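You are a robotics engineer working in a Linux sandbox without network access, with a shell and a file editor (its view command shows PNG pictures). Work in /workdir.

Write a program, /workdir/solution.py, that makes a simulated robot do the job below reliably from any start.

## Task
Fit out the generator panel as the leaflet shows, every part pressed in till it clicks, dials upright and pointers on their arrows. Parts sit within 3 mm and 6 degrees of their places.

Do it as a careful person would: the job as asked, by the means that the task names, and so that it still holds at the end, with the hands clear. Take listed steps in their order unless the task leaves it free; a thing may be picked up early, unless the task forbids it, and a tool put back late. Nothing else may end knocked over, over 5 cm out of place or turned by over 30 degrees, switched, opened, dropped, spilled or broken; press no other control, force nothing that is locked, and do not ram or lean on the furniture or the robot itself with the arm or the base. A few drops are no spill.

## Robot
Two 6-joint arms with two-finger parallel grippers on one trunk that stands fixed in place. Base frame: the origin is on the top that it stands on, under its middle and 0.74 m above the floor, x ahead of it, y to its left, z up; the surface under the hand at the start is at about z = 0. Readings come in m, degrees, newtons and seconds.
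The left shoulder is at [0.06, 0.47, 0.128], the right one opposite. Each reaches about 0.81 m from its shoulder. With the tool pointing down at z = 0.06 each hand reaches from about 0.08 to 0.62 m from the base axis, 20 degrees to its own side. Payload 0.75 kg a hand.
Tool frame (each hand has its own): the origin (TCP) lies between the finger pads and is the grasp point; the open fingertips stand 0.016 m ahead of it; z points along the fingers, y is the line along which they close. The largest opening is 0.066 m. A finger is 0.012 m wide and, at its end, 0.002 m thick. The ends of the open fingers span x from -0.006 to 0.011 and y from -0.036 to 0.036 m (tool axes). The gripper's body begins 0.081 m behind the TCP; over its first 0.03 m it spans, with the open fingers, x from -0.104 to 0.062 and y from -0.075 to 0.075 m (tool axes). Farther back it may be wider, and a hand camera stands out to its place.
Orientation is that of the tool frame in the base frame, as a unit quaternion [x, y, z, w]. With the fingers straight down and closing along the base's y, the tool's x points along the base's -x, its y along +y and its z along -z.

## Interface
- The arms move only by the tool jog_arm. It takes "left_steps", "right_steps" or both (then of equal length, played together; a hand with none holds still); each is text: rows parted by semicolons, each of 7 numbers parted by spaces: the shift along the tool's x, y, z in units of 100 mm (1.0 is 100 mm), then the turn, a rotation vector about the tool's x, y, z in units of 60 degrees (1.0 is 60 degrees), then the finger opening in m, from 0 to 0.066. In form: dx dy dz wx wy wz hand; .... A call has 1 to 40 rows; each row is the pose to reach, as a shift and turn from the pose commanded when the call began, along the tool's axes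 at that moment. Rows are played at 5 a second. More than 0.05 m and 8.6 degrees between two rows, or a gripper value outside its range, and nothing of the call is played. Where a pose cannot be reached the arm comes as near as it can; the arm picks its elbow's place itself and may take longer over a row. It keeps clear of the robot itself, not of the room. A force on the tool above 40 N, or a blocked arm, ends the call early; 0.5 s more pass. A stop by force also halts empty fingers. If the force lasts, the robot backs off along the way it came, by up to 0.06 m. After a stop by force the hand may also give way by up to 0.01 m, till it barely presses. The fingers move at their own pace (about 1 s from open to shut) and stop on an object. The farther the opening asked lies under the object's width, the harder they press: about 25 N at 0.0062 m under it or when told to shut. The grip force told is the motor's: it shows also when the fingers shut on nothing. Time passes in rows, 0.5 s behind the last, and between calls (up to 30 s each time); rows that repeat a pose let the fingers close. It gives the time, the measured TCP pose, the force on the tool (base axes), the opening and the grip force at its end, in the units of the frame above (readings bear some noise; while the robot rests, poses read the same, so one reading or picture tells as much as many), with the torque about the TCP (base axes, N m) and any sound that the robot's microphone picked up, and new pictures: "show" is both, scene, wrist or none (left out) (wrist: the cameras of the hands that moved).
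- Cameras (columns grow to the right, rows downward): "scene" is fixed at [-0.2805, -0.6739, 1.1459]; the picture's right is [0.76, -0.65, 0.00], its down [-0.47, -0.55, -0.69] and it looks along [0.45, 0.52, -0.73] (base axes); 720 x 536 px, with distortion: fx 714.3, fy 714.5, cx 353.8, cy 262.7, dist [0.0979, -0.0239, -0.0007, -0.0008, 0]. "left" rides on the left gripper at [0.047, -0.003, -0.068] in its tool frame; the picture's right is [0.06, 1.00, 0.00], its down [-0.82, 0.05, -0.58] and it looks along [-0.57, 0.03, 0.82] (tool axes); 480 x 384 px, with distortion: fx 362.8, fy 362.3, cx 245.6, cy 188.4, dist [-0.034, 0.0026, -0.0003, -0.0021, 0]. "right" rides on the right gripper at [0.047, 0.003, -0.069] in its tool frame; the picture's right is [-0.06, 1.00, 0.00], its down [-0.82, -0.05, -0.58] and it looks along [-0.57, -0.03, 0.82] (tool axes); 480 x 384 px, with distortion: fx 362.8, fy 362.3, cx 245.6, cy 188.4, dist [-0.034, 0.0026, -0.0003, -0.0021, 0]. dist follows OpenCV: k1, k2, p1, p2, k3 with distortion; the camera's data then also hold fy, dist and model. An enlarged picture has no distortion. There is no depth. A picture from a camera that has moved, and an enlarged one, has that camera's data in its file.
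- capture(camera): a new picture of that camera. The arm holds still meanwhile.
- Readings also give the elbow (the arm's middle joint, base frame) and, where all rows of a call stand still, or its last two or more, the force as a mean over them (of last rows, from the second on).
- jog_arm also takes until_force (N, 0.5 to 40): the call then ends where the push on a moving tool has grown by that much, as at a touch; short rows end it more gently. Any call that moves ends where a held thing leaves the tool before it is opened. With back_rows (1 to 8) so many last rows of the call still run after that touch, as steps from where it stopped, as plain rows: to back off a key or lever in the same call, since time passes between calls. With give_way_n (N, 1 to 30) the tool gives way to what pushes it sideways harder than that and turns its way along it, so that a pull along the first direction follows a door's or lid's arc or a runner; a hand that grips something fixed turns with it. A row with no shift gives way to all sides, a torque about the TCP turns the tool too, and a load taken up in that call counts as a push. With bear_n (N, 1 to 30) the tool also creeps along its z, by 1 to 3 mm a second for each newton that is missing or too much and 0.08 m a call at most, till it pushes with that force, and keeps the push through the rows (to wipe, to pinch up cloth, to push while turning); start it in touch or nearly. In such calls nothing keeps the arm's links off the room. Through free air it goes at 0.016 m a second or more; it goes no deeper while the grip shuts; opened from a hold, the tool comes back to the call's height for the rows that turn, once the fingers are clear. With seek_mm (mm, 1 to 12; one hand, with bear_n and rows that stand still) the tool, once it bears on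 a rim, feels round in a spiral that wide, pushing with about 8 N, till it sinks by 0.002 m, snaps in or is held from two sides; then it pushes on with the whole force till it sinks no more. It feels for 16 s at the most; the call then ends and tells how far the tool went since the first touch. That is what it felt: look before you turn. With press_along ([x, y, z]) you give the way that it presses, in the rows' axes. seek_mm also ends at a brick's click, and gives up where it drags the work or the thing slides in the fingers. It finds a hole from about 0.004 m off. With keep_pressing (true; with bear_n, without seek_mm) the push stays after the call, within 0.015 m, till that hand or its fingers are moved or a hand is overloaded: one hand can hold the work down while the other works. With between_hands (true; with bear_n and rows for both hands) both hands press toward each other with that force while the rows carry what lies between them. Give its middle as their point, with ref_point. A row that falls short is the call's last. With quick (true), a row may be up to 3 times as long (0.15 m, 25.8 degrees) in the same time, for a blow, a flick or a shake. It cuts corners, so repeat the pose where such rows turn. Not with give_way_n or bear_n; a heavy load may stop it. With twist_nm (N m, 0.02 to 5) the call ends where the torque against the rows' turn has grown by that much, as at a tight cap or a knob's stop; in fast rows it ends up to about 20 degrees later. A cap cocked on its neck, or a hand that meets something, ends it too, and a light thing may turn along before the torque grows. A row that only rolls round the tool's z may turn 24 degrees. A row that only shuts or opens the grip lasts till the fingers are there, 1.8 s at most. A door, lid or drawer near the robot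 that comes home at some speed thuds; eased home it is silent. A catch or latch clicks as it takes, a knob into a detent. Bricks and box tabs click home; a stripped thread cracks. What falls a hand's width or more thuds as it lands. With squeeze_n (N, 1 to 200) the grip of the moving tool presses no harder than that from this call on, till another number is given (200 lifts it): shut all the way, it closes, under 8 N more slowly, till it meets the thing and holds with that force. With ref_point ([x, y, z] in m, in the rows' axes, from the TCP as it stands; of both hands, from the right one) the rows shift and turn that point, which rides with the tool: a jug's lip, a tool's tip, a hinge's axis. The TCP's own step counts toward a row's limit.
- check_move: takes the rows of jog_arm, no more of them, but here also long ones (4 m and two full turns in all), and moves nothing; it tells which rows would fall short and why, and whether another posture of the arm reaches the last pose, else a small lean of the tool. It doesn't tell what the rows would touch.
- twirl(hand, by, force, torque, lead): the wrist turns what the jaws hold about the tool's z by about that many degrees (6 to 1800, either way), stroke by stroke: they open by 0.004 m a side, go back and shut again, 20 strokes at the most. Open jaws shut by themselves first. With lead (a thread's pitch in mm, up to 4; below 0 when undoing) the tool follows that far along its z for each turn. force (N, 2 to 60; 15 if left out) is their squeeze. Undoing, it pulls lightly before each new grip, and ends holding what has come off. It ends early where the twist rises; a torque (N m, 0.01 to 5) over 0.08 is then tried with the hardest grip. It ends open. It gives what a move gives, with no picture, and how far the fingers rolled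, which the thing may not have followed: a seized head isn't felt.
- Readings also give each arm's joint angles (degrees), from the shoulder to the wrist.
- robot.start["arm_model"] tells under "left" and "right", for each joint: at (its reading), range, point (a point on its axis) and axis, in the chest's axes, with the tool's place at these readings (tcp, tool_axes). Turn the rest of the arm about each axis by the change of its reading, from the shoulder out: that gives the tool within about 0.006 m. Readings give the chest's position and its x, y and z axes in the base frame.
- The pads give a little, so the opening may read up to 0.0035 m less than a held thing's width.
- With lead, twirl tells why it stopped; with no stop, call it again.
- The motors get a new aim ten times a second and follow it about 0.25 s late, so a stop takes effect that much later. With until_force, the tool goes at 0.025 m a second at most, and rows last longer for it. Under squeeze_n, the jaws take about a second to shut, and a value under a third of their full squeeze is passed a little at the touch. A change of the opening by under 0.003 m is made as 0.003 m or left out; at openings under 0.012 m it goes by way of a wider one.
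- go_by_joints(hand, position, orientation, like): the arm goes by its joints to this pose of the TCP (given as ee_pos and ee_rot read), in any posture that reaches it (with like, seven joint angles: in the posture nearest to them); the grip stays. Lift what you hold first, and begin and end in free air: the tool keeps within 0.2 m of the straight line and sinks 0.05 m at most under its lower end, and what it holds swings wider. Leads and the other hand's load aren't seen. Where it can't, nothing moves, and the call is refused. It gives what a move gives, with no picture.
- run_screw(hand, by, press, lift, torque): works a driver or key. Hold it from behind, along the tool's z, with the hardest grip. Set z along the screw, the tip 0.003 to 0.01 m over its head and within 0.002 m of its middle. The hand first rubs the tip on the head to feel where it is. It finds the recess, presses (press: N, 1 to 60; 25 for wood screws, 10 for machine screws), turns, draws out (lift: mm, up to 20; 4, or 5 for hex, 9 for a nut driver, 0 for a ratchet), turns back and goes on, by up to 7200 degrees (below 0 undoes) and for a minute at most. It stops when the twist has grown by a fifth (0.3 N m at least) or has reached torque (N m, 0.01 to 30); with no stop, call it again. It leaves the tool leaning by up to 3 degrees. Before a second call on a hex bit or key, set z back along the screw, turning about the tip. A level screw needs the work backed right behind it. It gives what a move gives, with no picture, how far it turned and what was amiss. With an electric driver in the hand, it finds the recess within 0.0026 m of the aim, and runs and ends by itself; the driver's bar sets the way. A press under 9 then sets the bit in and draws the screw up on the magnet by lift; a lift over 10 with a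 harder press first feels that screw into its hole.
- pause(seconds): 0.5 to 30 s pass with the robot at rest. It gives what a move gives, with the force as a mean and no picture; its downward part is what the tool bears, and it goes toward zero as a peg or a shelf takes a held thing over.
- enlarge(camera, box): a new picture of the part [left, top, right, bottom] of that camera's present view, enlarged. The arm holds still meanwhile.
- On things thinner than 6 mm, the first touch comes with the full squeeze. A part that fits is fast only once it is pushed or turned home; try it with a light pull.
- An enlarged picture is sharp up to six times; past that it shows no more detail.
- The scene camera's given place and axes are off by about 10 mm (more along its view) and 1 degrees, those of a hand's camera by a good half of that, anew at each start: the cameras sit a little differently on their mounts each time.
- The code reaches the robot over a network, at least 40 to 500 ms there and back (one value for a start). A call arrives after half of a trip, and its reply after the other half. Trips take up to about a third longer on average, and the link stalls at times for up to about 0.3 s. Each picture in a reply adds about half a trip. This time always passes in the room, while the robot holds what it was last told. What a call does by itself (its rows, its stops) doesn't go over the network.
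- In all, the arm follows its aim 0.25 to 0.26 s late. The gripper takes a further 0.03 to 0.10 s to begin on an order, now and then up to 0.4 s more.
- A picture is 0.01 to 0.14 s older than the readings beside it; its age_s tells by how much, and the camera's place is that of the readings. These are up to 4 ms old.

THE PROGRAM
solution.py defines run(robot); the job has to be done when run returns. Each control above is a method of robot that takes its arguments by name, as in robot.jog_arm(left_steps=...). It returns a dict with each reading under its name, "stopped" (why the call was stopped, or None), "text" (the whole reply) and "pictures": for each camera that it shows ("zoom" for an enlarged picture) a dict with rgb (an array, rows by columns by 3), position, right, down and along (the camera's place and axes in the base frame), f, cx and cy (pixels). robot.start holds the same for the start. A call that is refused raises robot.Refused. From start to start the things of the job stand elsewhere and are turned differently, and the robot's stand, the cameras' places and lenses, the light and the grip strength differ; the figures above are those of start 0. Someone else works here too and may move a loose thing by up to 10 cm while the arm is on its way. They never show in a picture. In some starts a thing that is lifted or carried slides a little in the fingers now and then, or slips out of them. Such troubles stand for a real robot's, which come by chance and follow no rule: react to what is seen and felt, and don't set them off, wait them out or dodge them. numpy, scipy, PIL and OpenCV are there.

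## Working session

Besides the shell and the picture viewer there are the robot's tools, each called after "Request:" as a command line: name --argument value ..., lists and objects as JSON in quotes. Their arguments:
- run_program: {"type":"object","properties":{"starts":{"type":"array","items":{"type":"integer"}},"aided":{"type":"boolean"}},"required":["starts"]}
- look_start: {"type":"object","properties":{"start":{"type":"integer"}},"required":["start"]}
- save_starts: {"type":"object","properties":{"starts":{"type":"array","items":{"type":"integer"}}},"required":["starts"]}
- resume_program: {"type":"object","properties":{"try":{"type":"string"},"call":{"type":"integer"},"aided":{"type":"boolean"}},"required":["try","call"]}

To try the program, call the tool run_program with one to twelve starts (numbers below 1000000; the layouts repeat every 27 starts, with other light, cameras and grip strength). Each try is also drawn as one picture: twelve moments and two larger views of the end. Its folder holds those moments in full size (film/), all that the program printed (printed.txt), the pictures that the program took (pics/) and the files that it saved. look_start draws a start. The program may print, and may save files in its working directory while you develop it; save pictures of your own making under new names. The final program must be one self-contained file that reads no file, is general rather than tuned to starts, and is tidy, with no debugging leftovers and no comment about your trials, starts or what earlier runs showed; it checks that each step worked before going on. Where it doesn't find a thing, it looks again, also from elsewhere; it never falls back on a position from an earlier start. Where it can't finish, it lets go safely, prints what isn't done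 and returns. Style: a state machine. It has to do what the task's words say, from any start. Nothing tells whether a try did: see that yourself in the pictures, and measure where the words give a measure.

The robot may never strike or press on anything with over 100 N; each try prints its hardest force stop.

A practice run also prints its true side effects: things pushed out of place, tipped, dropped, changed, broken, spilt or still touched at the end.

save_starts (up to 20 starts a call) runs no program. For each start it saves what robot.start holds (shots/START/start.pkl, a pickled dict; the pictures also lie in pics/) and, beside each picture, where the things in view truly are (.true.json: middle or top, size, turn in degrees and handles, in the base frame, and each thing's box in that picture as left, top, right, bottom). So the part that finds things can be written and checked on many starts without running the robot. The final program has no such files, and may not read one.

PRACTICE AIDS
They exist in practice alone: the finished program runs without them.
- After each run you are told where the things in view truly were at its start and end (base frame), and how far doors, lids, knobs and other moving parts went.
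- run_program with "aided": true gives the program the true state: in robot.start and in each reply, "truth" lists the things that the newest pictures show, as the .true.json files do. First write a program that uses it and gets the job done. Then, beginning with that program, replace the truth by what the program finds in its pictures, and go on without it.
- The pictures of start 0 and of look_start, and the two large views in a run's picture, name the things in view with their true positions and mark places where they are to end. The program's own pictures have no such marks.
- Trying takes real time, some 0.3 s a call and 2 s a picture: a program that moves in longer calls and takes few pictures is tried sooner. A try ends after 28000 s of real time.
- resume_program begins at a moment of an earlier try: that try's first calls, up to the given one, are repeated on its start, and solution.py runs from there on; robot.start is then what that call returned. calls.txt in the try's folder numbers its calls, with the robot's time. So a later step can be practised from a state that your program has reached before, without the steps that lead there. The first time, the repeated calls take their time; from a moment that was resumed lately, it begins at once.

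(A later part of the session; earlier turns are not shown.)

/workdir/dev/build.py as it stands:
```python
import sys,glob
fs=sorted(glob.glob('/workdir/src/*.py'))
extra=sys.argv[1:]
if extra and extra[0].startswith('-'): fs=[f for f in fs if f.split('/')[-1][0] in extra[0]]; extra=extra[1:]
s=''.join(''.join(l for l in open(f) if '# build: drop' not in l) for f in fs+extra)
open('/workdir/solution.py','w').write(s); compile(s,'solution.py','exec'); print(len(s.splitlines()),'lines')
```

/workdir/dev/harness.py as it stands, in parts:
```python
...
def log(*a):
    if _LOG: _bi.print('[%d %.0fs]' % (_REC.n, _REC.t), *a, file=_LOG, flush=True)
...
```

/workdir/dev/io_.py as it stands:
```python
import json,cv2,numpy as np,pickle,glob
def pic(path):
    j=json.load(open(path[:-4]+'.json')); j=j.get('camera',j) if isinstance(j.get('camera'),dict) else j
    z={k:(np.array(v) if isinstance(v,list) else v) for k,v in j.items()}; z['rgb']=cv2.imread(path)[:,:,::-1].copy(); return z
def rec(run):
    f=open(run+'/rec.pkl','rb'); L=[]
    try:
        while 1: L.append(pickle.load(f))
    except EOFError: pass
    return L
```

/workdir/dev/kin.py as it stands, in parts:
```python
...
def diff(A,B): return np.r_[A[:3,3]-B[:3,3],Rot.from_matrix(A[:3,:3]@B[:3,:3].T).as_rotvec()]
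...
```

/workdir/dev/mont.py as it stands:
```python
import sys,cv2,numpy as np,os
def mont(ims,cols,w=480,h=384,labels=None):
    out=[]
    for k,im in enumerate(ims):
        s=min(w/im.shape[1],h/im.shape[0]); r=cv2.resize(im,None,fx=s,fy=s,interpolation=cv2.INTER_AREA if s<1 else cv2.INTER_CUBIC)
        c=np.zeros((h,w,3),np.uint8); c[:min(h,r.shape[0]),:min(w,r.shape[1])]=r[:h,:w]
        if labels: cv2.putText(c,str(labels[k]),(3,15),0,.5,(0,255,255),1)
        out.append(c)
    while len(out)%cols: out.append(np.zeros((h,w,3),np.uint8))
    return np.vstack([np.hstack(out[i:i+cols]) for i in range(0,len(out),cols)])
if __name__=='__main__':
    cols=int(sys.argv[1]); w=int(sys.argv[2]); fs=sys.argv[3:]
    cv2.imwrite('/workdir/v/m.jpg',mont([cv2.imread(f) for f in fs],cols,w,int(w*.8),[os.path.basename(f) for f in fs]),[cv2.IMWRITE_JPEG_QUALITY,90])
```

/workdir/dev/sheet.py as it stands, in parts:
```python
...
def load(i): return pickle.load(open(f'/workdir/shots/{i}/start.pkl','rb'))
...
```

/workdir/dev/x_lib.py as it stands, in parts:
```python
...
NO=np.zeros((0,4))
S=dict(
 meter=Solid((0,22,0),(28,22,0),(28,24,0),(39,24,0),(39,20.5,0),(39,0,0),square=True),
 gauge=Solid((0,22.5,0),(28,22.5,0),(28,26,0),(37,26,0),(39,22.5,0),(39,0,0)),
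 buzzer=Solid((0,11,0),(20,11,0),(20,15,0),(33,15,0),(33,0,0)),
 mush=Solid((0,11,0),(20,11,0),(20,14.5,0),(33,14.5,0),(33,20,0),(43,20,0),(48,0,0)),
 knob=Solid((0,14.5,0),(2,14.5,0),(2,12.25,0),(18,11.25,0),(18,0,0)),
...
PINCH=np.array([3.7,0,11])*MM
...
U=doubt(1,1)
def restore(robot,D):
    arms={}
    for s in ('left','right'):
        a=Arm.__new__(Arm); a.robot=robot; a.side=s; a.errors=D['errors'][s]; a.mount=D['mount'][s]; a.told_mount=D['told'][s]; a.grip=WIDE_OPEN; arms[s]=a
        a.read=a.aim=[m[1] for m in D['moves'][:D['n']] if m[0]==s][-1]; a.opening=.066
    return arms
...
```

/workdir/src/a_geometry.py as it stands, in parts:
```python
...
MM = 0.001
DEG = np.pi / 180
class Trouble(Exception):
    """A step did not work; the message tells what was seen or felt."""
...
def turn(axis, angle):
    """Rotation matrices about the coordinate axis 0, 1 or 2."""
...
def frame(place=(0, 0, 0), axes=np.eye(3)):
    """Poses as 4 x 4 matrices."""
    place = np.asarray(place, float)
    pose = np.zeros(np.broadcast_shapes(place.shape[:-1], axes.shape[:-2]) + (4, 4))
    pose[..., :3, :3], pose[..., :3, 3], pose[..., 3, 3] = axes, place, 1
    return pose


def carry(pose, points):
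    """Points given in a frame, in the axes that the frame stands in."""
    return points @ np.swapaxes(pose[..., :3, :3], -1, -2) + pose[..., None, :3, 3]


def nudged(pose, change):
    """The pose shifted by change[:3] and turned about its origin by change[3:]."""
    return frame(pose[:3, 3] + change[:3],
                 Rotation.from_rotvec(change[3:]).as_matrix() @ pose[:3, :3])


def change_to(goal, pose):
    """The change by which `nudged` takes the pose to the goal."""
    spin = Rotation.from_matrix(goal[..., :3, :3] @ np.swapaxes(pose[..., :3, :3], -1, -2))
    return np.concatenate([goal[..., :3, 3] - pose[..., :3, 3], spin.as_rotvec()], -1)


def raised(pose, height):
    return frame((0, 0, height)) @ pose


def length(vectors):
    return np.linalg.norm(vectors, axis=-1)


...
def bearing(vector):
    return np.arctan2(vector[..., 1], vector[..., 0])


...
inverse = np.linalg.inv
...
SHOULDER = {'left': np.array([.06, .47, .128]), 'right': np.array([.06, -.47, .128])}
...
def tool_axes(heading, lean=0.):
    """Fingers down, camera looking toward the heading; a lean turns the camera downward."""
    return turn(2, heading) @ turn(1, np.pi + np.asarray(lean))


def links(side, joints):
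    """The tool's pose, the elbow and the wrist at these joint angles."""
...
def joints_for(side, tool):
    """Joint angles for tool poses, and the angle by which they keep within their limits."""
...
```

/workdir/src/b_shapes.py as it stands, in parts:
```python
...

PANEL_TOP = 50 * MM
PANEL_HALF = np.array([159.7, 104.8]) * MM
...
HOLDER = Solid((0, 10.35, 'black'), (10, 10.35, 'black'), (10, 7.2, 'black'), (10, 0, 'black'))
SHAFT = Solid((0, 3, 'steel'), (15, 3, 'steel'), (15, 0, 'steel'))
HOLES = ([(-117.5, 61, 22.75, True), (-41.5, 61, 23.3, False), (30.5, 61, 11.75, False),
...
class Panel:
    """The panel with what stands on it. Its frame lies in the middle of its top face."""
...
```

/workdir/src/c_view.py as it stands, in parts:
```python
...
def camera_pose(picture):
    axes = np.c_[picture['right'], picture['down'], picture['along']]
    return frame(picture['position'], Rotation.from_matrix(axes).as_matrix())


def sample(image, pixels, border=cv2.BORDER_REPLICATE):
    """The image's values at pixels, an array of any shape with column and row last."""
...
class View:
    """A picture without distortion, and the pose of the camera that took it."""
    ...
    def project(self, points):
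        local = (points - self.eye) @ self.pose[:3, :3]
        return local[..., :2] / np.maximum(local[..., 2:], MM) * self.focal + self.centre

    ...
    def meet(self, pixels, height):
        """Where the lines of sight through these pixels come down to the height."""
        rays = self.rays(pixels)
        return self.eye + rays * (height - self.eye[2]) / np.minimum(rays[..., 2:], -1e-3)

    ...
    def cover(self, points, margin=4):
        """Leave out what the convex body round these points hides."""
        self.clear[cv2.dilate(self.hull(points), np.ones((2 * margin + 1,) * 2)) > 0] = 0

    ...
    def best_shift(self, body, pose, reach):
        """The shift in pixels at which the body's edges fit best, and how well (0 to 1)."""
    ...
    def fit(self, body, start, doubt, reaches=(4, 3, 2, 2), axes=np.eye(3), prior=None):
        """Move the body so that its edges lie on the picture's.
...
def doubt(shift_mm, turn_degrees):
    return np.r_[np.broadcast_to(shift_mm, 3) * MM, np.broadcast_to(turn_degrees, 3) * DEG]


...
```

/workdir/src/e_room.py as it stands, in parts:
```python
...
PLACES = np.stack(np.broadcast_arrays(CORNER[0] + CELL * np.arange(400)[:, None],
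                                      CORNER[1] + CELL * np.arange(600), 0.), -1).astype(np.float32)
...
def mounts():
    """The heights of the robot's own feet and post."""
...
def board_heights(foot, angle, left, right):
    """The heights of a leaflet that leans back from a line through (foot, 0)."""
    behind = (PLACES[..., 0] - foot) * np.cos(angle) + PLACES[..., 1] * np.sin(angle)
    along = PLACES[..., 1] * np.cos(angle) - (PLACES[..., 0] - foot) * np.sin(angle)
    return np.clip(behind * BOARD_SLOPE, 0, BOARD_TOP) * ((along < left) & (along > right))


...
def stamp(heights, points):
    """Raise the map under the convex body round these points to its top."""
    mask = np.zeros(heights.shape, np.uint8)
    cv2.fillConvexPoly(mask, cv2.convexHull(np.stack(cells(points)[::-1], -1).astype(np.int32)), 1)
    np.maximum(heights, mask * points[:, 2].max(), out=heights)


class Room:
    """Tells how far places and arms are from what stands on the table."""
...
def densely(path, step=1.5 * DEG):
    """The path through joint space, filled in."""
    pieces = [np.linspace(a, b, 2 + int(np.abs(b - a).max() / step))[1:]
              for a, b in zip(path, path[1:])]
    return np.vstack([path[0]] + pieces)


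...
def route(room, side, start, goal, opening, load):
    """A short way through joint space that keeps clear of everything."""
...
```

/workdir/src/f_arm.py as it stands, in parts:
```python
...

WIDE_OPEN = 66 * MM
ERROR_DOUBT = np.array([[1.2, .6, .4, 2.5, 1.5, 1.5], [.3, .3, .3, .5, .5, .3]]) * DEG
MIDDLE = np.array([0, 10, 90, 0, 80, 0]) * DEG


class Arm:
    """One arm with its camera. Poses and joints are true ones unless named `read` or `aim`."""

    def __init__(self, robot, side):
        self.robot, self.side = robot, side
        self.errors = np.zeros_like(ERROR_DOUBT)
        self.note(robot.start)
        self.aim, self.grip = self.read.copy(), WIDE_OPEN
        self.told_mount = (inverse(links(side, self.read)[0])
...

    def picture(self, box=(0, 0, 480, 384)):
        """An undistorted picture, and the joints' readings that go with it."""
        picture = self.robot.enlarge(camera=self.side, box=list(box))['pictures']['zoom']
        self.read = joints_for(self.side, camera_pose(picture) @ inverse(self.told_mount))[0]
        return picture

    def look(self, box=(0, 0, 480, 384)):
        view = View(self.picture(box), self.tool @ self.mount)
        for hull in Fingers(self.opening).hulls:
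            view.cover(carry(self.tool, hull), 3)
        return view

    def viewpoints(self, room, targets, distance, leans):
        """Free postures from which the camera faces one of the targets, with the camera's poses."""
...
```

```bash
cd /workdir; cat > dev/t_k.py <<'E'
import sys; sys.path[:0]=['src','dev']
from f_arm import *
from io_ import *
np.set_printoptions(suppress=True,precision=2,linewidth=170)
def pose(r,s): return frame(r[s+'_ee_pos'],Rotation.from_quat(r[s+'_ee_rot']).as_matrix())
for run in sys.argv[1:]:
  L=rec(run)
  for s in ('left','right'):
    C=C0=pose(L[0],s); Cs=[];Q=[];W=[]; last=joints_for(s,C)[0]
    for n,k,r in L[1:]:
        if n!='jog_arm' or s+'_steps' not in k: continue
        if 'out of' in r['text']: break
        rows=np.array([[float(x) for x in t.split()] for t in k[s+'_steps'].split(';')]); P=C@frame(rows[:,:3]*.1,Rotation.from_rotvec(rows[:,3:6]*60*DEG).as_matrix()); C=P[-1]
        a=joints_for(s,P)[0]; d=a[-1]-a[max(0,len(a)-6)]; Cs.append(C); Q.append(joints_for(s,pose(r,s))[0]); W.append(np.sign(d)*(abs(d)>2.5*DEG))
    Cs,Q,W=map(np.array,(Cs,Q,W)); T,e,w=links(s,Q); R=length((w-SHOULDER[s])[:,:2])
    def res(x):
        E=nudged(C0,x[:6]*doubt(1,1))@inverse(C0); X=(joints_for(s,E@Cs)[0]-Q)/DEG
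        m=x[6:12]*W; m[:,1]=(x[7]+x[12]*(R-.35))*W[:,1]+x[13]+x[14]*(R-.35); m[:,2]+=x[15]; m[:,4]+=x[16]
        return (X-m)*abs(W)
    o=least_squares(lambda x:np.r_[res(x).ravel(),x[:3]*.03,x[3:6]*.05],np.zeros(17),loss='soft_l1',f_scale=.3); x=o.x
    print(run[5:],s,'E',x[:6],'b',x[6:12],'sh slope,c,cslope',x[12:15],'c2,c4',x[15:],'res',res(x).std(0))
E
python3 dev/t_k.py runs/014_start0 runs/014_start15
cat > dev/x_fr.py <<'E'
def run(robot):
    def j(s,**k):
        r=robot.jog_arm(left_steps=s,**k); log(s[:40],k,np.array(r['left_ee_pos'])*1000,r['left_ee_rot'],r['left_joint angles']); return r
    r=robot.start; log(np.array(r['left_ee_pos'])*1000,r['left_ee_rot']); p=np.array(r['left_ee_pos']); q=r['left_ee_rot']
    for dz in (.03,.03,.02,.1):
        r=robot.go_by_joints(hand='left',position=list(p+(0,0,dz)),orientation=q,like=r['left_joint angles']); log('gbj',dz,np.array(r['left_ee_pos'])*1000,r['left_ee_rot'],r['left_joint angles'])
        g=' 0 0 0 .04'; j('0 0 0'+g); j('0 0 -.2'+g); r=j('0 0 .2'+g)
E
python3 dev/build.py dev/x_lib.py dev/x_fr.py dev/harness.py
```

```text
014_start0 left E [-0.32  0.17  1.56 -0.26 -0.54  0.02] b [0.28 0.87 0.59 0.3  0.38 0.25] sh slope,c,cslope [ 1.86 -0.93 -2.39] c2,c4 [-0.13 -0.1 ] res [0.16 0.19 0.33 0.14 0.23 0.24]
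014_start0 right E [-0.04 -0.31  4.37 -0.21 -0.83 -0.08] b [0.23 1.01 0.6  0.18 0.32 0.17] sh slope,c,cslope [ 1.97 -0.77 -3.52] c2,c4 [-0.33 -0.05] res [0.12 0.12 0.34 0.2  0.24 0.23]
014_start15 left E [-0.28  0.18  4.63 -0.52 -0.79 -0.06] b [0.21 1.01 0.54 0.23 0.34 0.29] sh slope,c,cslope [ 1.64 -0.86 -3.28] c2,c4 [-0.38 -0.04] res [0.08 0.1  0.12 0.11 0.11 0.19]
014_start15 right E [-0.98 -0.86  8.94  1.   -0.75 -0.09] b [0.17 1.08 0.41 0.26 0.25 0.16] sh slope,c,cslope [ 0.9  -0.91 -3.27] c2,c4 [-0.18 -0.09] res [0.12 0.14 0.31 0.15 0.13 0.21]
770 lines
```

Request:
resume_program --try "runs/015_start0" --call 78

```text
start 0: the program ran to its end; ended at 173 s after 16 calls; force stops 0; side effects: none; picture: runs/018_start0/film.png
truly, at the start (base frame, m): generator panel middle [0.24, 0.128, 0.033], turned 179.0 degrees; square speed meter middle [0.43, 0.423, 0.02], turned -36.0 degrees; round oil gauge middle [0.443, -0.134, 0.02], turned -105.0 degrees; alarm buzzer middle [0.278, 0.352, 0.017], turned 99.0 degrees; red mushroom button middle [0.265, -0.169, 0.024], turned 39.0 degrees; panel bulb middle [0.182, 0.301, 0.007], turned 164.0 degrees; panel bulb middle [0.311, -0.058, 0.007], turned -119.0 degrees; panel bulb middle [0.453, 0.178, 0.007], turned 123.0 degrees; panel bulb middle [0.332, 0.28, 0.007], turned -160.0 degrees; white lamp lens middle [0.236, -0.078, 0.014], turned 117.0 degrees; green lamp lens middle [0.416, 0.282, 0.014], turned 5.0 degrees; orange lamp lens middle [0.362, -0.158, 0.014], turned 8.0 degrees; red lamp lens middle [0.302, 0.444, 0.014], turned -50.0 degrees; blue push button middle [0.415, -0.03, 0.013], turned -25.0 degrees; green push button middle [0.569, 0.459, 0.013], turned -81.0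 degrees; red push button middle [0.199, -0.148, 0.013], turned 158.0 degrees
truly, at the end (base frame, m): generator panel middle [0.24, 0.128, 0.033], turned 179.0 degrees; round oil gauge middle [0.443, -0.134, 0.02], turned -105.0 degrees; alarm buzzer middle [0.208, 0.069, 0.049], turned 99.0 degrees; red mushroom button middle [0.265, -0.169, 0.024], turned 39.0 degrees; panel bulb middle [0.182, 0.301, 0.007], turned 164.0 degrees; panel bulb middle [0.311, -0.058, 0.007], turned -119.0 degrees; panel bulb middle [0.453, 0.178, 0.007], turned 123.0 degrees; white lamp lens middle [0.236, -0.078, 0.014], turned 117.0 degrees; orange lamp lens middle [0.362, -0.158, 0.014], turned 8.0 degrees; red lamp lens middle [0.302, 0.444, 0.014], turned -50.0 degrees; blue push button middle [0.415, -0.03, 0.013], turned -25.0 degrees; green push button middle [0.569, 0.459, 0.013], turned -81.0 degrees; red push button middle [0.199, -0.148, 0.013], turned 158.0 degrees; black pointer knob middle [0.345, 0.376, 0.009], turned -169.0 degrees; grey pointer knob middle [0.624, -0.171, 0.009], turned -178.0 degrees; console backplane middle [0.32, -0.5, 0.013], turned -90.0 degrees
```

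```bash
cd /workdir; cut -c1-260 runs/018_start0/log.txt
```

```text
[0 0s] [204.2  64.8  98.1] [0.335, 0.942, 0.007, 0.002]
[1 157s] gbj 0.03 [203.   68.5 111.8] [0.334, 0.942, 0.022, -0.01] [70.7, 17.7, 0.0, 88.7, -0.7, 76.4, 31.8]
[2 158s] 0 0 0 0 0 0 .04 {} [202.8  68.2 112.6] [0.334, 0.942, 0.022, -0.01] [70.7, 17.7, 0.0, 88.6, -0.7, 76.5, 31.8]
[3 159s] 0 0 -.2 0 0 0 .04 {} [203.1  67.9 126. ] [0.333, 0.942, 0.027, -0.014] [70.7, 17.6, 0.0, 86.1, -0.7, 79.9, 31.8]
[4 160s] 0 0 .2 0 0 0 .04 {} [203.6  66.4 116.9] [0.334, 0.942, 0.02, -0.008] [70.7, 17.6, 0.0, 87.8, -0.7, 77.0, 31.8]
[5 161s] gbj 0.03 [203.7  66.4 116.5] [0.334, 0.942, 0.019, -0.008] [70.7, 17.5, 0.0, 87.9, -0.7, 76.8, 31.8]
[6 162s] 0 0 0 0 0 0 .04 {} [203.7  66.3 116.6] [0.334, 0.942, 0.018, -0.007] [70.7, 17.5, 0.0, 87.9, -0.7, 76.8, 31.8]
[7 163s] 0 0 -.2 0 0 0 .04 {} [203.4  67.3 127.7] [0.334, 0.942, 0.026, -0.013] [70.7, 17.5, 0.0, 85.8, -0.7, 80.0, 31.8]
[8 164s] 0 0 .2 0 0 0 .04 {} [203.7  65.9 118.5] [0.334, 0.942, 0.018, -0.007] [70.7, 17.5, 0.0, 87.6, -0.7, 77.2, 31.8]
[9 165s] gbj 0.02 [204.2  65.  113.6] [0.334, 0.943, 0.013, -0.004] [70.7, 17.5, 0.0, 88.6, -0.7, 75.4, 31.8]
[10 166s] 0 0 0 0 0 0 .04 {} [204.2  65.1 113.3] [0.334, 0.943, 0.013, -0.004] [70.7, 17.5, 0.0, 88.6, -0.7, 75.4, 31.8]
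[11 167s] 0 0 -.2 0 0 0 .04 {} [202.9  67.5 121. ] [0.334, 0.942, 0.023, -0.011] [70.7, 17.5, 0.0, 87.2, -0.7, 78.2, 31.8]
[12 168s] 0 0 .2 0 0 0 .04 {} [203.8  66.  112. ] [0.334, 0.942, 0.015, -0.005] [70.7, 17.5, 0.0, 88.9, -0.7, 75.3, 31.8]
[13 170s] gbj 0.1 [204.   65.  176.2] [0.333, 0.942, 0.027, -0.014] [70.8, 16.6, 0.0, 77.8, -0.7, 89.1, 31.8]
[14 171s] 0 0 0 0 0 0 .04 {} [204.1  64.6 177. ] [0.333, 0.942, 0.027, -0.013] [70.7, 16.6, 0.0, 77.6, -0.7, 89.2, 31.8]
[15 172s] 0 0 -.2 0 0 0 .04 {} [204.4  63.2 198.1] [0.333, 0.942, 0.025, -0.012] [70.8, 16.6, 0.0, 73.7, -0.7, 92.9, 31.8]
[16 173s] 0 0 .2 0 0 0 .04 {} [204.8  62.4 184.1] [0.333, 0.943, 0.022, -0.01] [70.7, 16.5, 0.0, 76.3, -0.7, 89.9, 31.8]
[16 173s] real 19 s, cpu 0 s
```

```bash
cd /workdir
python3 - <<'E'
s=open('src/f_arm.py').read()
a=s.index("class Arm:"); b=s.index("    def picture(")
new='''def slack(side, read, way):
    """How far the aims must lead the joints, for their sag and their friction along the way."""
    reach = length((links(side, read)[2] - SHOULDER[side])[..., :2])[..., None]
    return SAG[0] + SAG[1] * reach + way * (FRICTION[0] + FRICTION[1] * reach)


class Arm:
    """One arm with its camera.

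    Poses and joints are true ones, but for three in the motors' terms: `read` is what they
    tell, `wanted` what they should tell, and `aim` what they were told.
    """

    def __init__(self, robot, side):
        self.robot, self.side, self.grip = robot, side, WIDE_OPEN
        self.errors = np.zeros_like(ERROR_DOUBT)
        self.note(robot.start)
        self.told_mount = (inverse(links(side, self.read)[0])
                           @ camera_pose(robot.start['pictures'][side]))
        self.mount = self.told_mount
        self.relax()

    def note(self, reply):
        tool = frame(reply[self.side + '_ee_pos'],
                     Rotation.from_quat(reply[self.side + '_ee_rot']).as_matrix())
        self.read, self.opening = joints_for(self.side, tool)[0], reply[self.side + '_opening']
        self.reply = reply

    def relax(self):
        """Aim at where the arm is, which also ends any push."""
        self.wanted, self.way, self.trim = self.read, np.zeros(6), np.zeros(6)
        self.aim = self.read + slack(self.side, self.read, self.way)
        pose = links(self.side, self.aim)[0]
        self.note(self.robot.go_by_joints(
            hand=self.side, position=pose[:3, 3].tolist(), like=self.reply[self.side + '_joint angles'],
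            orientation=Rotation.from_matrix(pose[:3, :3]).as_quat().tolist()))

    def true(self, read, errors=None):
        """The joints' true angles at these readings."""
        offset, slope = self.errors if errors is None else errors
        return read + offset + slope * (read - MIDDLE)

    def reading(self, joints):
        return (joints - self.errors[0] + self.errors[1] * MIDDLE) / (1 + self.errors[1])

    @property
    def joints(self):
        return self.true(self.read)

    @property
    def tool(self):
        return links(self.side, self.joints)[0]

    def play(self, aims, **options):
        """Send the arm through these aims, one to a row."""
        while len(aims):
            poses = inverse(links(self.side, self.aim)[0]) @ links(self.side, aims[:40])[0]
            turns = Rotation.from_matrix(poses[:, :3, :3]).as_rotvec()
            count = min(len(poses), 1 + np.argmax(np.r_[length(turns) > 110 * DEG, True]))
            table = np.c_[poses[:, :3, 3] / .1, turns / (60 * DEG), np.full(len(poses), self.grip)]
            rows = ';'.join(' '.join(f'{x:.6f}' for x in row) for row in table[:count])
            self.note(self.robot.jog_arm(**{self.side + '_steps': rows}, **options))
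            self.aim, aims = aims[count - 1], aims[count:]
            halt = self.reply['stopped'] or 'out of reach' in self.reply['text'] and 'out of reach'
            if halt and 'bear_n' not in options:
                self.relax()
                raise Trouble(f'the {self.side} arm was halted: {halt}')

    def follow(self, path, speed=FAST, correction=None):
        """Go through these joint angles; with a correction, make up that share of the last miss."""
        path = densely([self.wanted, *self.reading(np.array(path))], .2 * DEG)
        ways = np.array(list(itertools.accumulate(
            np.diff(path, axis=0), lambda way, step: np.clip(way + step / (.15 * DEG), -1, 1),
            initial=self.way)))
        trim = 0 * self.trim if correction is None else self.trim + correction * (self.wanted - self.read)
        aims = path + slack(self.side, path, ways) + np.linspace(self.trim, trim, len(path))
        aims[0], self.wanted, self.way, self.trim = self.aim, path[-1], ways[-1], trim
        tools, aimed = links(self.side, path)[0], links(self.side, aims)[0]
        steps, jumps = change_to(tools[1:], tools[:-1]), change_to(aimed[1:], aimed[:-1])
        effort = np.maximum.reduce([length(steps[:, :3]) * 5 / speed, length(jumps[:, :3]) * 5 / FAST,
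                                    length(jumps[:, 3:]) / (7 * DEG),
                                    np.abs(np.diff(aims, axis=0)).max(1) / (8 * DEG)])
        clock = np.r_[0, np.cumsum(effort + 1e-9)]
        shares = np.r_[.4, .8, np.ones(max(0, int(clock[-1] - 1.4))), .8, .4] if clock[-1] > 1 else np.r_[.7, .3]
        ticks = np.cumsum(shares) / shares.sum() * clock[-1]
        self.play(np.stack([np.interp(ticks, clock, column) for column in aims.T], 1))

    def glide(self, goal, speed=SLOW, correction=0.):
        """Take the tool straight to the pose."""
        start = links(self.side, self.true(self.wanted))[0]
        change = change_to(goal, start)
        poses = [nudged(start, share * change) for share in np.linspace(0, 1, 9)[1:]]
        self.follow(joints_for(self.side, np.array(poses))[0], speed, correction)

    def home_in(self, goal, back, gaps):
        """Come up to the pose in steps, from so far along `back`, each making up the last miss."""
        for count, gap in enumerate(gaps):
            self.glide(frame(gap * MM * back) @ goal, correction=.8 if count else 0)

    def set_grip(self, opening):
        self.grip = float(np.clip(opening, 0, WIDE_OPEN))
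        self.play(self.aim[None])

    def press(self, force, rows=10, **options):
        """Push straight down, then ease off. Tells whether something was heard to snap in."""
        down = -links(self.side, self.aim + self.joints - self.read)[0][2, :3]
        self.play(np.tile(self.aim, (rows, 1)), bear_n=force, press_along=down.tolist(), **options)
        heard = self.reply['text'].partition('heard:')[2].partition('\\n')[0]
        self.relax()
        return 'snap' in heard or 'click' in heard

'''
s=s[:a]+new+s[b:]
s=s.replace("WIDE_OPEN = 66 * MM\n","""WIDE_OPEN = 66 * MM
FAST, SLOW = .22, .05

# The joints' lag behind their aims: a fixed part and a part for each metre of reach.
SAG = np.array([[0, .22, -.25, 0, -.07, 0], [0, -3.1, 0, 0, 0, 0]]) * DEG
FRICTION = np.array([[.17, .35, .45, .2, .28, .18], [0, 1.55, 0, 0, 0, 0]]) * DEG

# The joints' errors: an offset at the middle posture and a slope from there.
""")
open('src/f_arm.py','w').write(s)
s=open('src/b_shapes.py').read()
s=s.replace("PANEL_TOP = 50 * MM","PANEL_TOP = 52.5 * MM").replace("(15, 3, 'steel'), (15, 0, 'steel')","(13.5, 3, 'steel'), (13.5, 0, 'steel')")
open('src/b_shapes.py','w').write(s)
s=open('dev/x_lib.py').read()
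s=s[:s.index('def restore')]+'''
def setup(robot):
    D=pickle.load(open('/workdir/runs/014_start0/data.pkl','rb')); st=pickle.load(open('/workdir/runs/014_start0/rec.pkl','rb'))
    r=robot.pause(seconds=.5); r['pictures']=st['pictures']; robot.start=r; arms={}
    for s in ('left',):
        a=Arm(robot,s); a.errors=D['errors'][s]; a.mount=D['mount'][s]
        a.told_mount=inverse(frame(st[s+'_ee_pos'],Rotation.from_quat(st[s+'_ee_rot']).as_matrix()))@camera_pose(st['pictures'][s]); arms[s]=a
    panel=Panel(); panel.pose=D['panel']
    h=np.maximum(mounts(),board_heights(.48,0,1,-1)); stamp(h,carry(panel.pose,panel.corners)+(0,0,.03))
    return arms['left'],panel,Room(np.maximum(h,.04))
UP=np.array([0,0,1.])
'''
open('dev/x_lib.py','w').write(s)
E
cat > dev/x_ins.py <<'E'
def run(robot):
    arm,panel,room=setup(robot); Z=-.002; keep=[]; base=panel.pose
    def go(pose): arm.follow(route(room,arm.side,arm.joints,joints_for(arm.side,pose)[0],.04,NO)[1:])
    def err(t,G): log('  ',t,change_to(G,arm.tool)/U,arm.reply['left_ft_force'],arm.opening)
    def find(name,P,view_axes,d=(5,5,.7),t=(.3,.3,.01),reach=30):
        solid=S[name]; c=carry(P,np.array([0,0,solid.height/2]))[0]; go(frame(c-view_axes@(0,0,.075),view_axes)); v=arm.look()
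        best=max(((*v.best_shift(solid,Q,reach),Q) for Q in ([P] if t[2]<1 else [frame(c)@frame(axes=turn(2,a*DEG))@frame(-c)@P for a in range(0,360,15)])),key=lambda e:e[0]); sc,sh,P=best
        P=frame(v.meet(v.project(c)+sh,c[2])-c)@P; P,I,share=v.fit(solid,P,doubt(d,t),(6,4,3,2,2)); log(name,sc,share,P[:3,3]/MM,P[:3,2],bearing(P[:3,0])/DEG); keep.append((name,v.rgb.astype('u1'),v.pose,arm.tool,P,arm.opening)); return P
    def inhand(name,v,H):
        T,I,share=v.fit(S[name],arm.tool@H,doubt((3,1,3),(1,4,1)),(10,7,5,4,3,2,2),axes=arm.tool[:3,:3]); N=inverse(arm.tool)@T
        log('inhand',share,change_to(N,H)/U); keep.append((name,v.rgb.astype('u1'),v.pose,arm.tool,T,arm.opening)); return N
    def pick(name,P,h,axes,width):
        G=frame(carry(P,np.array([0,0,h*MM]))[0]-axes@PINCH,axes); arm.grip=min(.066,(width+18)*MM); go(raised(G,.05)); arm.home_in(G,UP,(14,5,0)); err('grasp',G)
        arm.set_grip((width-8)*MM); H=inverse(arm.tool)@P; err('shut',G); arm.glide(raised(G,.015)); err('lift',raised(G,.015)); arm.glide(raised(G,.06),.1); return inhand(name,arm.look(),H)
    def upright(H,place,heading):
        A=H[:3,:3]; lean=np.arctan2(A[0,2],-A[2,2]); R=tool_axes(heading,-lean); R=Rotation.align_vectors([UP],[R@A[:,2]])[0].as_matrix()@R; log('  lean',-lean/DEG)
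        return frame(place-R@H[:3,3],R)
    def stand(name,H,xy,heading,width):
        G=upright(H,np.r_[xy,Z],heading); go(raised(G,.06)); arm.home_in(G,UP,(14,5,0)); err('stand',G); arm.glide(raised(G,-.003)); err('deeper',G); inhand(name,arm.look(),H)
        arm.relax(); err('relax',G); arm.set_grip((width+24)*MM); err('open',G); arm.glide(frame(-.05*G[:3,2])@G); arm.look()
    def insert(name,H,sock,top,depth,heading,width,off=(0,0),keyed=False,seek=3):
        def at(gap):
            G=upright(H,carry(panel.pose,np.r_[np.add(sock,off),gap]*MM)[0],heading)
            if keyed:
                a=bearing(panel.pose[:3,0])-bearing((G@H)[:3,0]); a=(a+np.pi/4)%(np.pi/2)-np.pi/4; G=upright(H,carry(panel.pose,np.r_[np.add(sock,off),gap]*MM)[0],heading+a)
            return G
        panel.pose=base; go(at(top+45)); arm.home_in(at(top+10),UP,(12,0)); err('hover',at(top+10))
        v=arm.look(); H=inhand(name,v,H); v.cover(carry(arm.tool@H,S[name].rims[0]),3)
        T,I,share=v.fit(panel,panel.pose,doubt(2,.5),(10,7,5,4,3,2,2)); log('panel',share,change_to(T,panel.pose)/U); panel.pose=T
        for g in (6,3,1): arm.glide(at(top+g),correction=.8); err('step',at(top+g))
        arm.look(); log('snap',arm.press(20,seek_mm=seek) if seek else arm.press(20,20)); err('pressed',at(-depth)); inhand(name,arm.look(),H)
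        arm.set_grip((width+12)*MM); G=arm.tool; arm.glide(raised(G,.015)); err('lift',raised(G,.015)); arm.glide(raised(G,.06),.1); arm.look()
    lying=lambda xy,r,t=90:frame((*xy,r+Z),turn(1,t*DEG))
    P=find('meter',frame((.427,.425,Z),turn(2,-36*DEG)),tool_axes(-20*DEG,20*DEG),t=(.3,.3,.9)); H=pick('meter',P,35.5,tool_axes(bearing(P[:3,0])),48); insert('meter',H,(-117.5,61),0,28,-20*DEG,48,(1.5,1),True)
    P=find('knob',frame((.341,.378,Z)),tool_axes(-20*DEG,20*DEG)); H=pick('knob',P,11,tool_axes(-20*DEG),24); insert('knob',H,(112.5,-7),13.5,-3,-60*DEG,24,(2,0))
    P=find('bulb',lying((.317,.282),.0065),tool_axes(-20*DEG,20*DEG),t=(.3,.3,10)); a=bearing(P[:3,2]); log('az',a/DEG)
    v=arm.look(); ends=[sample(v.rgb,v.project(carry(P,np.array([[0,0,z*MM]]))))[0] for z in (5,18)]; log(ends)
    if ends[0][0]-ends[0][2]>ends[1][0]-ends[1][2]: P=P@frame((0,0,.024),turn(0,np.pi)); a+=np.pi
    H=pick('bulb',raised(P,.002),14,tool_axes(a+np.pi,45*DEG),13); stand('bulb',H,(.36,.36),np.pi,13)
    P=find('bulb',frame((.36,.36,Z)),tool_axes(-20*DEG,0)); H=pick('bulb',P,20,tool_axes(-20*DEG),13); insert('bulb',H,(-127.5,-5),10,-2,-40*DEG,13,(0,2))
    pickle.dump(keep,open('keep.pkl','wb'))
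E
python3 dev/build.py dev/x_lib.py dev/x_ins.py dev/harness.py
```

```text
834 lines
```

Request:
resume_program --try "runs/014_start0" --call 44

```text
start 0: the program ran to its end; ended at 167 s after 39 calls; force stops 0; side effects: gp knob black is still touched; picture: runs/019_start0/film.png
truly, at the start (base frame, m): generator panel middle [0.24, 0.128, 0.033], turned 179.0 degrees; square speed meter middle [0.43, 0.423, 0.02], turned -36.0 degrees; round oil gauge middle [0.443, -0.134, 0.02], turned -105.0 degrees; alarm buzzer middle [0.278, 0.352, 0.017], turned 99.0 degrees; red mushroom button middle [0.265, -0.169, 0.024], turned 39.0 degrees; panel bulb middle [0.182, 0.301, 0.007], turned 164.0 degrees; panel bulb middle [0.311, -0.058, 0.007], turned -119.0 degrees; panel bulb middle [0.453, 0.178, 0.007], turned 123.0 degrees; panel bulb middle [0.332, 0.28, 0.007], turned -160.0 degrees; white lamp lens middle [0.236, -0.078, 0.014], turned 117.0 degrees; green lamp lens middle [0.416, 0.282, 0.014], turned 5.0 degrees; orange lamp lens middle [0.362, -0.158, 0.014], turned 8.0 degrees; red lamp lens middle [0.302, 0.444, 0.014], turned -50.0 degrees; blue push button middle [0.415, -0.03, 0.013], turned -25.0 degrees; green push button middle [0.569, 0.459, 0.013], turned -81.0 degrees; red push button middle [0.199, -0.148, 0.013], turned 158.0 degrees
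truly, at the end (base frame, m): generator panel middle [0.24, 0.128, 0.033], turned 179.0 degrees; square speed meter middle [0.357, 0.065, 0.045], turned -1.0 degrees; round oil gauge middle [0.443, -0.134, 0.02], turned -105.0 degrees; alarm buzzer middle [0.278, 0.352, 0.017], turned 99.0 degrees; red mushroom button middle [0.265, -0.169, 0.024], turned 39.0 degrees; panel bulb middle [0.311, -0.058, 0.007], turned -119.0 degrees; panel bulb middle [0.453, 0.178, 0.007], turned 123.0 degrees; panel bulb middle [0.332, 0.28, 0.007], turned -160.0 degrees; white lamp lens middle [0.236, -0.078, 0.014], turned 117.0 degrees; green lamp lens middle [0.416, 0.282, 0.014], turned 5.0 degrees; orange lamp lens middle [0.362, -0.158, 0.014], turned 8.0 degrees; red lamp lens middle [0.302, 0.444, 0.014], turned -50.0 degrees; blue push button middle [0.415, -0.03, 0.013], turned -25.0 degrees; green push button middle [0.569, 0.459, 0.013], turned -81.0 degrees; red push button middle [0.199, -0.148, 0.013], turned 158.0 degrees; yellow push button middle [0.408, 0.499, 0.013], turned -111.0 degrees
CRASH Trouble('the left arm was halted: out of reach')
```

```bash
cd /workdir; cut -c1-420 runs/019_start0/log.txt; python3 dev/mont.py 6 310 $(ls runs/019_start0/pics/*zoom.png | tail -n +19)
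```

```text
[4 104s] meter 0.6919558979819339 0.8113207547169812 [424.59 424.97  -2.3 ] [0. 0. 1.] -36.889571655626774
[8 112s]    grasp [ 0.47 -0.63  0.3  -0.15  0.07 -0.17] [3.6, 0.0, 5.9] 0.0661
[9 114s]    shut [ 0.87 -0.54  1.66 -0.23 -0.15 -0.2 ] [2.4, -1.2, 8.2] 0.047
[10 115s]    lift [ 1.71 -0.03  1.87 -0.14 -0.55 -0.24] [-1.0, -1.3, -9.6] 0.047
[12 117s] inhand 0.7985611510791367 [ 0.03  0.04  0.23 -0.28  1.14 -0.36]
[12 117s]   lean 0.8634109630822946
[12 117s]   lean 0.8634109630822946
[13 121s]   lean 0.8634109630822946
[13 121s]   lean 0.8634109630822946
[15 124s]   lean 0.8634109630822946
[15 124s]   lean 0.8634109630822946
[15 124s]    hover [ 0.7   0.04  1.15 -0.28 -0.01 -0.04] [2.4, -1.3, 4.5] 0.047
[16 124s] inhand 0.7391304347826086 [ 0.04  0.06 -0.02 -0.15 -0.13  0.09]
[16 124s] panel 0.75 [-1.    1.55 -0.47  0.15 -0.21 -0.37]
[16 124s]   lean 0.7292996449403502
[16 124s]   lean 0.7292996449403502
[17 126s]   lean 0.7292996449403502
[17 126s]   lean 0.7292996449403502
[17 126s]    step [ 1.63  1.17  4.31 -0.09 -0.24  0.16] [6.9, -10.7, 0.5] 0.047
[17 126s]   lean 0.7292996449403502
[17 126s]   lean 0.7292996449403502
[18 127s]   lean 0.7292996449403502
[18 127s]   lean 0.7292996449403502
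[18 127s]    step [ 0.48  0.18  2.31 -0.09 -0.24  0.17] [4.3, -6.6, 1.3] 0.047
[18 127s]   lean 0.7292996449403502
[18 127s]   lean 0.7292996449403502
[19 128s]   lean 0.7292996449403502
[19 128s]   lean 0.7292996449403502
[19 128s]    step [ 0.69 -0.51  1.9  -0.09 -0.25  0.29] [8.7, -13.9, 9.4] 0.047
[21 140s]    < jog_arm stopped in row 10 (left hand): it sank and bears again, or is held from two sides; the commanded pose is now the measured one the left tool went since the first touch: [0.0041, 0.0004, -0.0275] | stopped in row 10 (left hand): it sank and bears again, or is held from two sides; the commanded pose is now the measured one
[22 141s] snap False
[22 141s]   lean 0.7292996449403502
[22 141s]   lean 0.7292996449403502
[22 141s]    pressed [-3.18 -0.96  0.18  0.4   1.12 -0.44] [-0.5, 0.4, 1.4] 0.047
[23 141s] inhand 0.6204379562043796 [ 1.35  0.22 -0.07 -0.17  2.53  0.32]
[25 145s]    lift [ 1.45 -0.99  3.11 -0.24 -0.34 -0.15] [-0.3, 2.4, -8.3] 0.0602
[29 150s] knob 0.7020966801185213 0.9411764705882353 [339.81 378.11  -2.1 ] [0. 0. 1.] -1.7543612752624036e-05
[33 157s]    grasp [ 0.43 -0.31  0.38  0.14 -0.15 -0.1 ] [2.2, -0.7, 5.3] 0.042
[34 159s]    shut [ 0.08 -0.78  0.76 -0.31  0.06 -0.22] [2.1, 0.7, 9.8] 0.0246
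[35 160s]    lift [ 0.73 -1.05  1.38 -0.14 -0.21 -0.14] [-0.2, 0.8, -9.5] 0.0246
[37 162s] inhand 0.8275862068965517 [ 0.09  0.76 -1.78 -0.36 -4.21 -0.03]
[37 162s]   lean -4.214683776395361
[38 166s]    < jog_arm None left hand out of reach, approached as far as the arm can: row 11 (row 11: the arm would meet the robot's body; short by 0.012 m and 1.0 degrees)
[39 167s] Traceback (most recent call last):
  File "solution.py", line 831, in run
    _run(_REC)
    ~~~~^^^^^^
  File "solution.py", line 797, in run
    P=find('knob',frame((.341,.378,Z)),tool_axes(-20*DEG,20*DEG)); H=pick('knob',P,11,tool_axes(-20*DEG),24); insert('knob',H,(112.5,-7),13.5,-3,-60*DEG,24,(2,0))
                                                                                                              ~~~~~~^^^^^^^^^^^^^^^^^^^^^^^^^^^^^^^^^^^^^^^^^^^^^^
  File "solution.py", line 789, in insert
    panel.pose=base; go(at(top+45)); arm.home_in(at(top+10),UP,(12,0)); err('hover',at(top+10))
                     ~~^^^^^^^^^^^^
  File "solution.py", line 765, in go
    def go(pose): arm.follow(route(room,arm.side,arm.joints,joints_for(arm.side,pose)[0],.04,NO)[1:])
                  ~~~~~~~~~~^^^^^^^^^^^^^^^^^^^^^^^^^^^^^^^^^^^^^^^^^^^^^^^^^^^^^^^^^^^^^^^^^^^^^^^^^
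  File "solution.py", line 664, in follow
    self.play(np.stack([np.interp(ticks, clock, column) for column in aims.T], 1))
    ~~~~~~~~~^^^^^^^^^^^^^^^^^^^^^^^^^^^^^^^^^^^^^^^^^^^^^^^^^^^^^^^^^^^^^^^^^^^^^
  File "solution.py", line 645, in play
    raise Trouble(f'the {self.side} arm was halted: {halt}')
<run_path>.Trouble: the left arm was halted: out of reach

[39 167s] real 85 s, cpu 1 sTraceback (most recent call last):
  File "/workdir/dev/mont.py", line 13, in <module>
    cv2.imwrite('/workdir/v/m.jpg',mont([cv2.imread(f) for f in fs],cols,w,int(w*.8),[os.path.basename(f) for f in fs]),[cv2.IMWRITE_JPEG_QUALITY,90])
                                   ~~~~^^^^^^^^^^^^^^^^^^^^^^^^^^^^^^^^^^^^^^^^^^^^^^^^^^^^^^^^^^^^^^^^^^^^^^^^^^^^^^^^
  File "/workdir/dev/mont.py", line 10, in mont
    return np.vstack([np.hstack(out[i:i+cols]) for i in range(0,len(out),cols)])
           ~~~~~~~~~^^^^^^^^^^^^^^^^^^^^^^^^^^^^^^^^^^^^^^^^^^^^^^^^^^^^^^^^^^^^
    return _nx.concatenate(arrs, 0, dtype=dtype, casting=casting)
           ~~~~~~~~~~~~~~~^^^^^^^^^^^^^^^^^^^^^^^^^^^^^^^^^^^^^^^
ValueError: need at least one array to concatenate
```

```bash
cd /workdir; sed -i 's/^FRICTION = .*/FRICTION = np.array([[.12, .35, .3, .15, .18, .12], [0, 1.4, 0, 0, 0, 0]]) * DEG/' src/f_arm.py
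python3 - <<'E'
s=open('dev/x_lib.py').read()
s=s.replace("for s in ('left',):","for s in ('left','right'):").replace("    return arms['left'],panel","    robot.arms=arms; return arms['left'],panel")
open('dev/x_lib.py','w').write(s)
E
cat > dev/x_side.py <<'E'
def run(robot):
    arm,panel,room=setup(robot); out=[]
    h=np.maximum(mounts(),board_heights(.5,0,.4,-.05)); h=np.maximum(h,board_heights(.5,0,-.25,-1)); stamp(h,carry(panel.pose,panel.corners)+(0,0,.015)); h[(PLACES[...,1]<-.2)&(h<.07)]=.07; room=Room(np.maximum(h,.035))
    for side,things in (('left',dict(meter=(.4246,.425),buzzer=(.2735,.3543),lens=(.2963,.446),knob=(.34,.378),bulb=(.329,.282),button=(.402,.501))),('right',dict(gauge=(.441,-.131),mush=(.263,-.166),knob=(.622,-.168)))):
        arm=robot.arms[side]
        for name,xy in things.items():
            c=np.r_[xy,S[name].height/2-.002 if name not in('bulb','button') else .008]; used=[]
            for leans,d in (((-32,-40),.19),((-32,-40),.19),((0,),.15),((30,),.13)):
                J,C=arm.viewpoints(room,[c],d,leans)
                if not len(J): continue
                gain=-arm.effort(J)*.1+C[:,2,2]*2+(np.min([length(C[:,:3,2]-u) for u in used],0)*2 if used else 0); i=gain.argmax(); used.append(C[i,:3,2])
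                try: arm.follow(route(room,side,arm.joints,J[i],.066,NO)[1:])
                except Trouble as e: log(e); continue
                z=arm.picture(); v=View(z,arm.tool@arm.mount); w=(S[name].radius+.022)*363/d; p=np.clip(v.project(c),(w*1.25,w),(480-w*1.25,384-w))
                z=arm.picture([p[0]-w*1.25,p[1]-w,p[0]+w*1.25,p[1]+w]); out.append((name,side,c,arm.tool,arm.tool@arm.mount,z))
        arm.follow(route(room,side,arm.joints,joints_for(side,frame(SHOULDER[side]+(.2,0,.11),tool_axes(0.)))[0],.066,NO)[1:])
    pickle.dump(out,open('side.pkl','wb'))
E
python3 dev/build.py dev/x_lib.py dev/x_side.py dev/harness.py
```

```text
810 lines
```

Request:
resume_program --try "runs/014_start0" --call 44

```text
start 0: the program ran to its end; ended at 183 s after 45 calls; force stops 0; side effects: none; picture: runs/020_start0/film.png
truly, at the start (base frame, m): generator panel middle [0.24, 0.128, 0.033], turned 179.0 degrees; square speed meter middle [0.43, 0.423, 0.02], turned -36.0 degrees; round oil gauge middle [0.443, -0.134, 0.02], turned -105.0 degrees; alarm buzzer middle [0.278, 0.352, 0.017], turned 99.0 degrees; red mushroom button middle [0.265, -0.169, 0.024], turned 39.0 degrees; panel bulb middle [0.182, 0.301, 0.007], turned 164.0 degrees; panel bulb middle [0.311, -0.058, 0.007], turned -119.0 degrees; panel bulb middle [0.453, 0.178, 0.007], turned 123.0 degrees; panel bulb middle [0.332, 0.28, 0.007], turned -160.0 degrees; white lamp lens middle [0.236, -0.078, 0.014], turned 117.0 degrees; green lamp lens middle [0.416, 0.282, 0.014], turned 5.0 degrees; orange lamp lens middle [0.362, -0.158, 0.014], turned 8.0 degrees; red lamp lens middle [0.302, 0.444, 0.014], turned -50.0 degrees; blue push button middle [0.415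, -0.03, 0.013], turned -25.0 degrees; green push button middle [0.569, 0.459, 0.013], turned -81.0 degrees; red push button middle [0.199, -0.148, 0.013], turned 158.0 degrees
truly, at the end (base frame, m): generator panel middle [0.24, 0.128, 0.033], turned 179.0 degrees; square speed meter middle [0.43, 0.423, 0.02], turned -36.0 degrees; round oil gauge middle [0.443, -0.134, 0.02], turned -105.0 degrees; alarm buzzer middle [0.278, 0.352, 0.017], turned 99.0 degrees; red mushroom button middle [0.265, -0.169, 0.024], turned 39.0 degrees; panel bulb middle [0.182, 0.301, 0.007], turned 164.0 degrees; panel bulb middle [0.311, -0.058, 0.007], turned -119.0 degrees; panel bulb middle [0.453, 0.178, 0.007], turned 123.0 degrees; panel bulb middle [0.332, 0.28, 0.007], turned -160.0 degrees; white lamp lens middle [0.236, -0.078, 0.014], turned 117.0 degrees; green lamp lens middle [0.416, 0.282, 0.014], turned 5.0 degrees; orange lamp lens middle [0.362, -0.158, 0.014], turned 8.0 degrees; red lamp lens middle [0.302, 0.444, 0.014], turned -50.0 degrees; blue push button middle [0.415, -0.03, 0.013], turned -25.0 degrees; green push button middle [0.569, 0.459, 0.013], turned -81.0 degrees; red push button middle [0.199, -0.148, 0.013], turned 158.0 degrees
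```

```bash
cd /workdir; cut -c1-220 runs/020_start0/log.txt; python3 - <<'E'
import sys; sys.path[:0]=['src','dev']
from io_ import *; from mont import mont
o=pickle.load(open('runs/020_start0/side.pkl','rb'))
cv2.imwrite('v/m.jpg',mont([((e[5]['rgb'][:,:,::-1]/255.)**.7*255).astype('u1') for e in o],6,320,256,[f'{i} {e[0]}' for i,e in enumerate(o)]),[1,90])
E
```

```text
[45 183s] real 99 s, cpu 1 s
```

View /workdir/v/m.jpg

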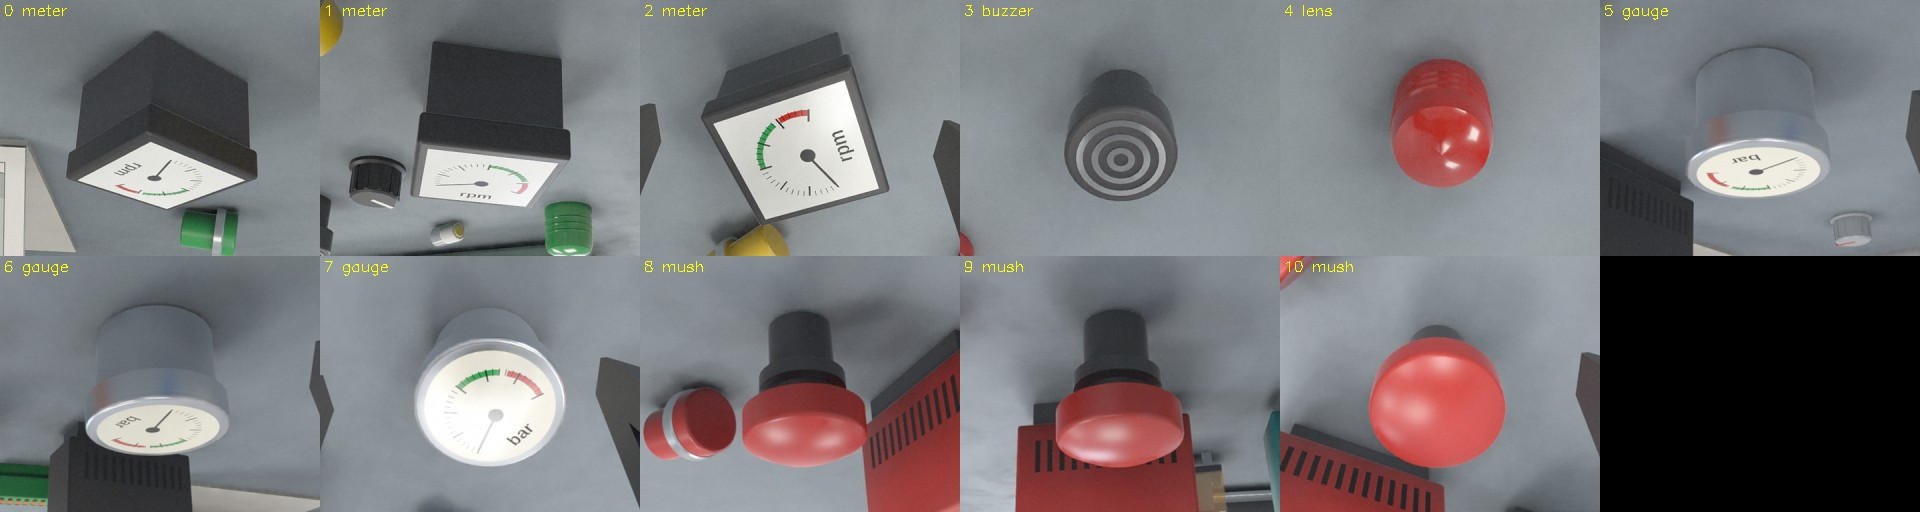

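```bash
cd /workdir; sed -i "s/(((-32,-40),.19),((-32,-40),.19),((0,),.15),((30,),.13))/(((-32,-40),.25),((-25,-32,-40),.23),((0,),.19),((30,),.17))/; s/dict(meter=(.4246,.425),/dict(/; s/dict(gauge=(.441,-.131),mush=(.263,-.166),knob=(.622,-.168))/dict(button=(.413,-.027),knob=(.622,-.168))/; s/radius+.022/radius+.014/" dev/x_side.py; python3 dev/build.py dev/x_lib.py dev/x_side.py dev/harness.py
```

```text
810 lines
```

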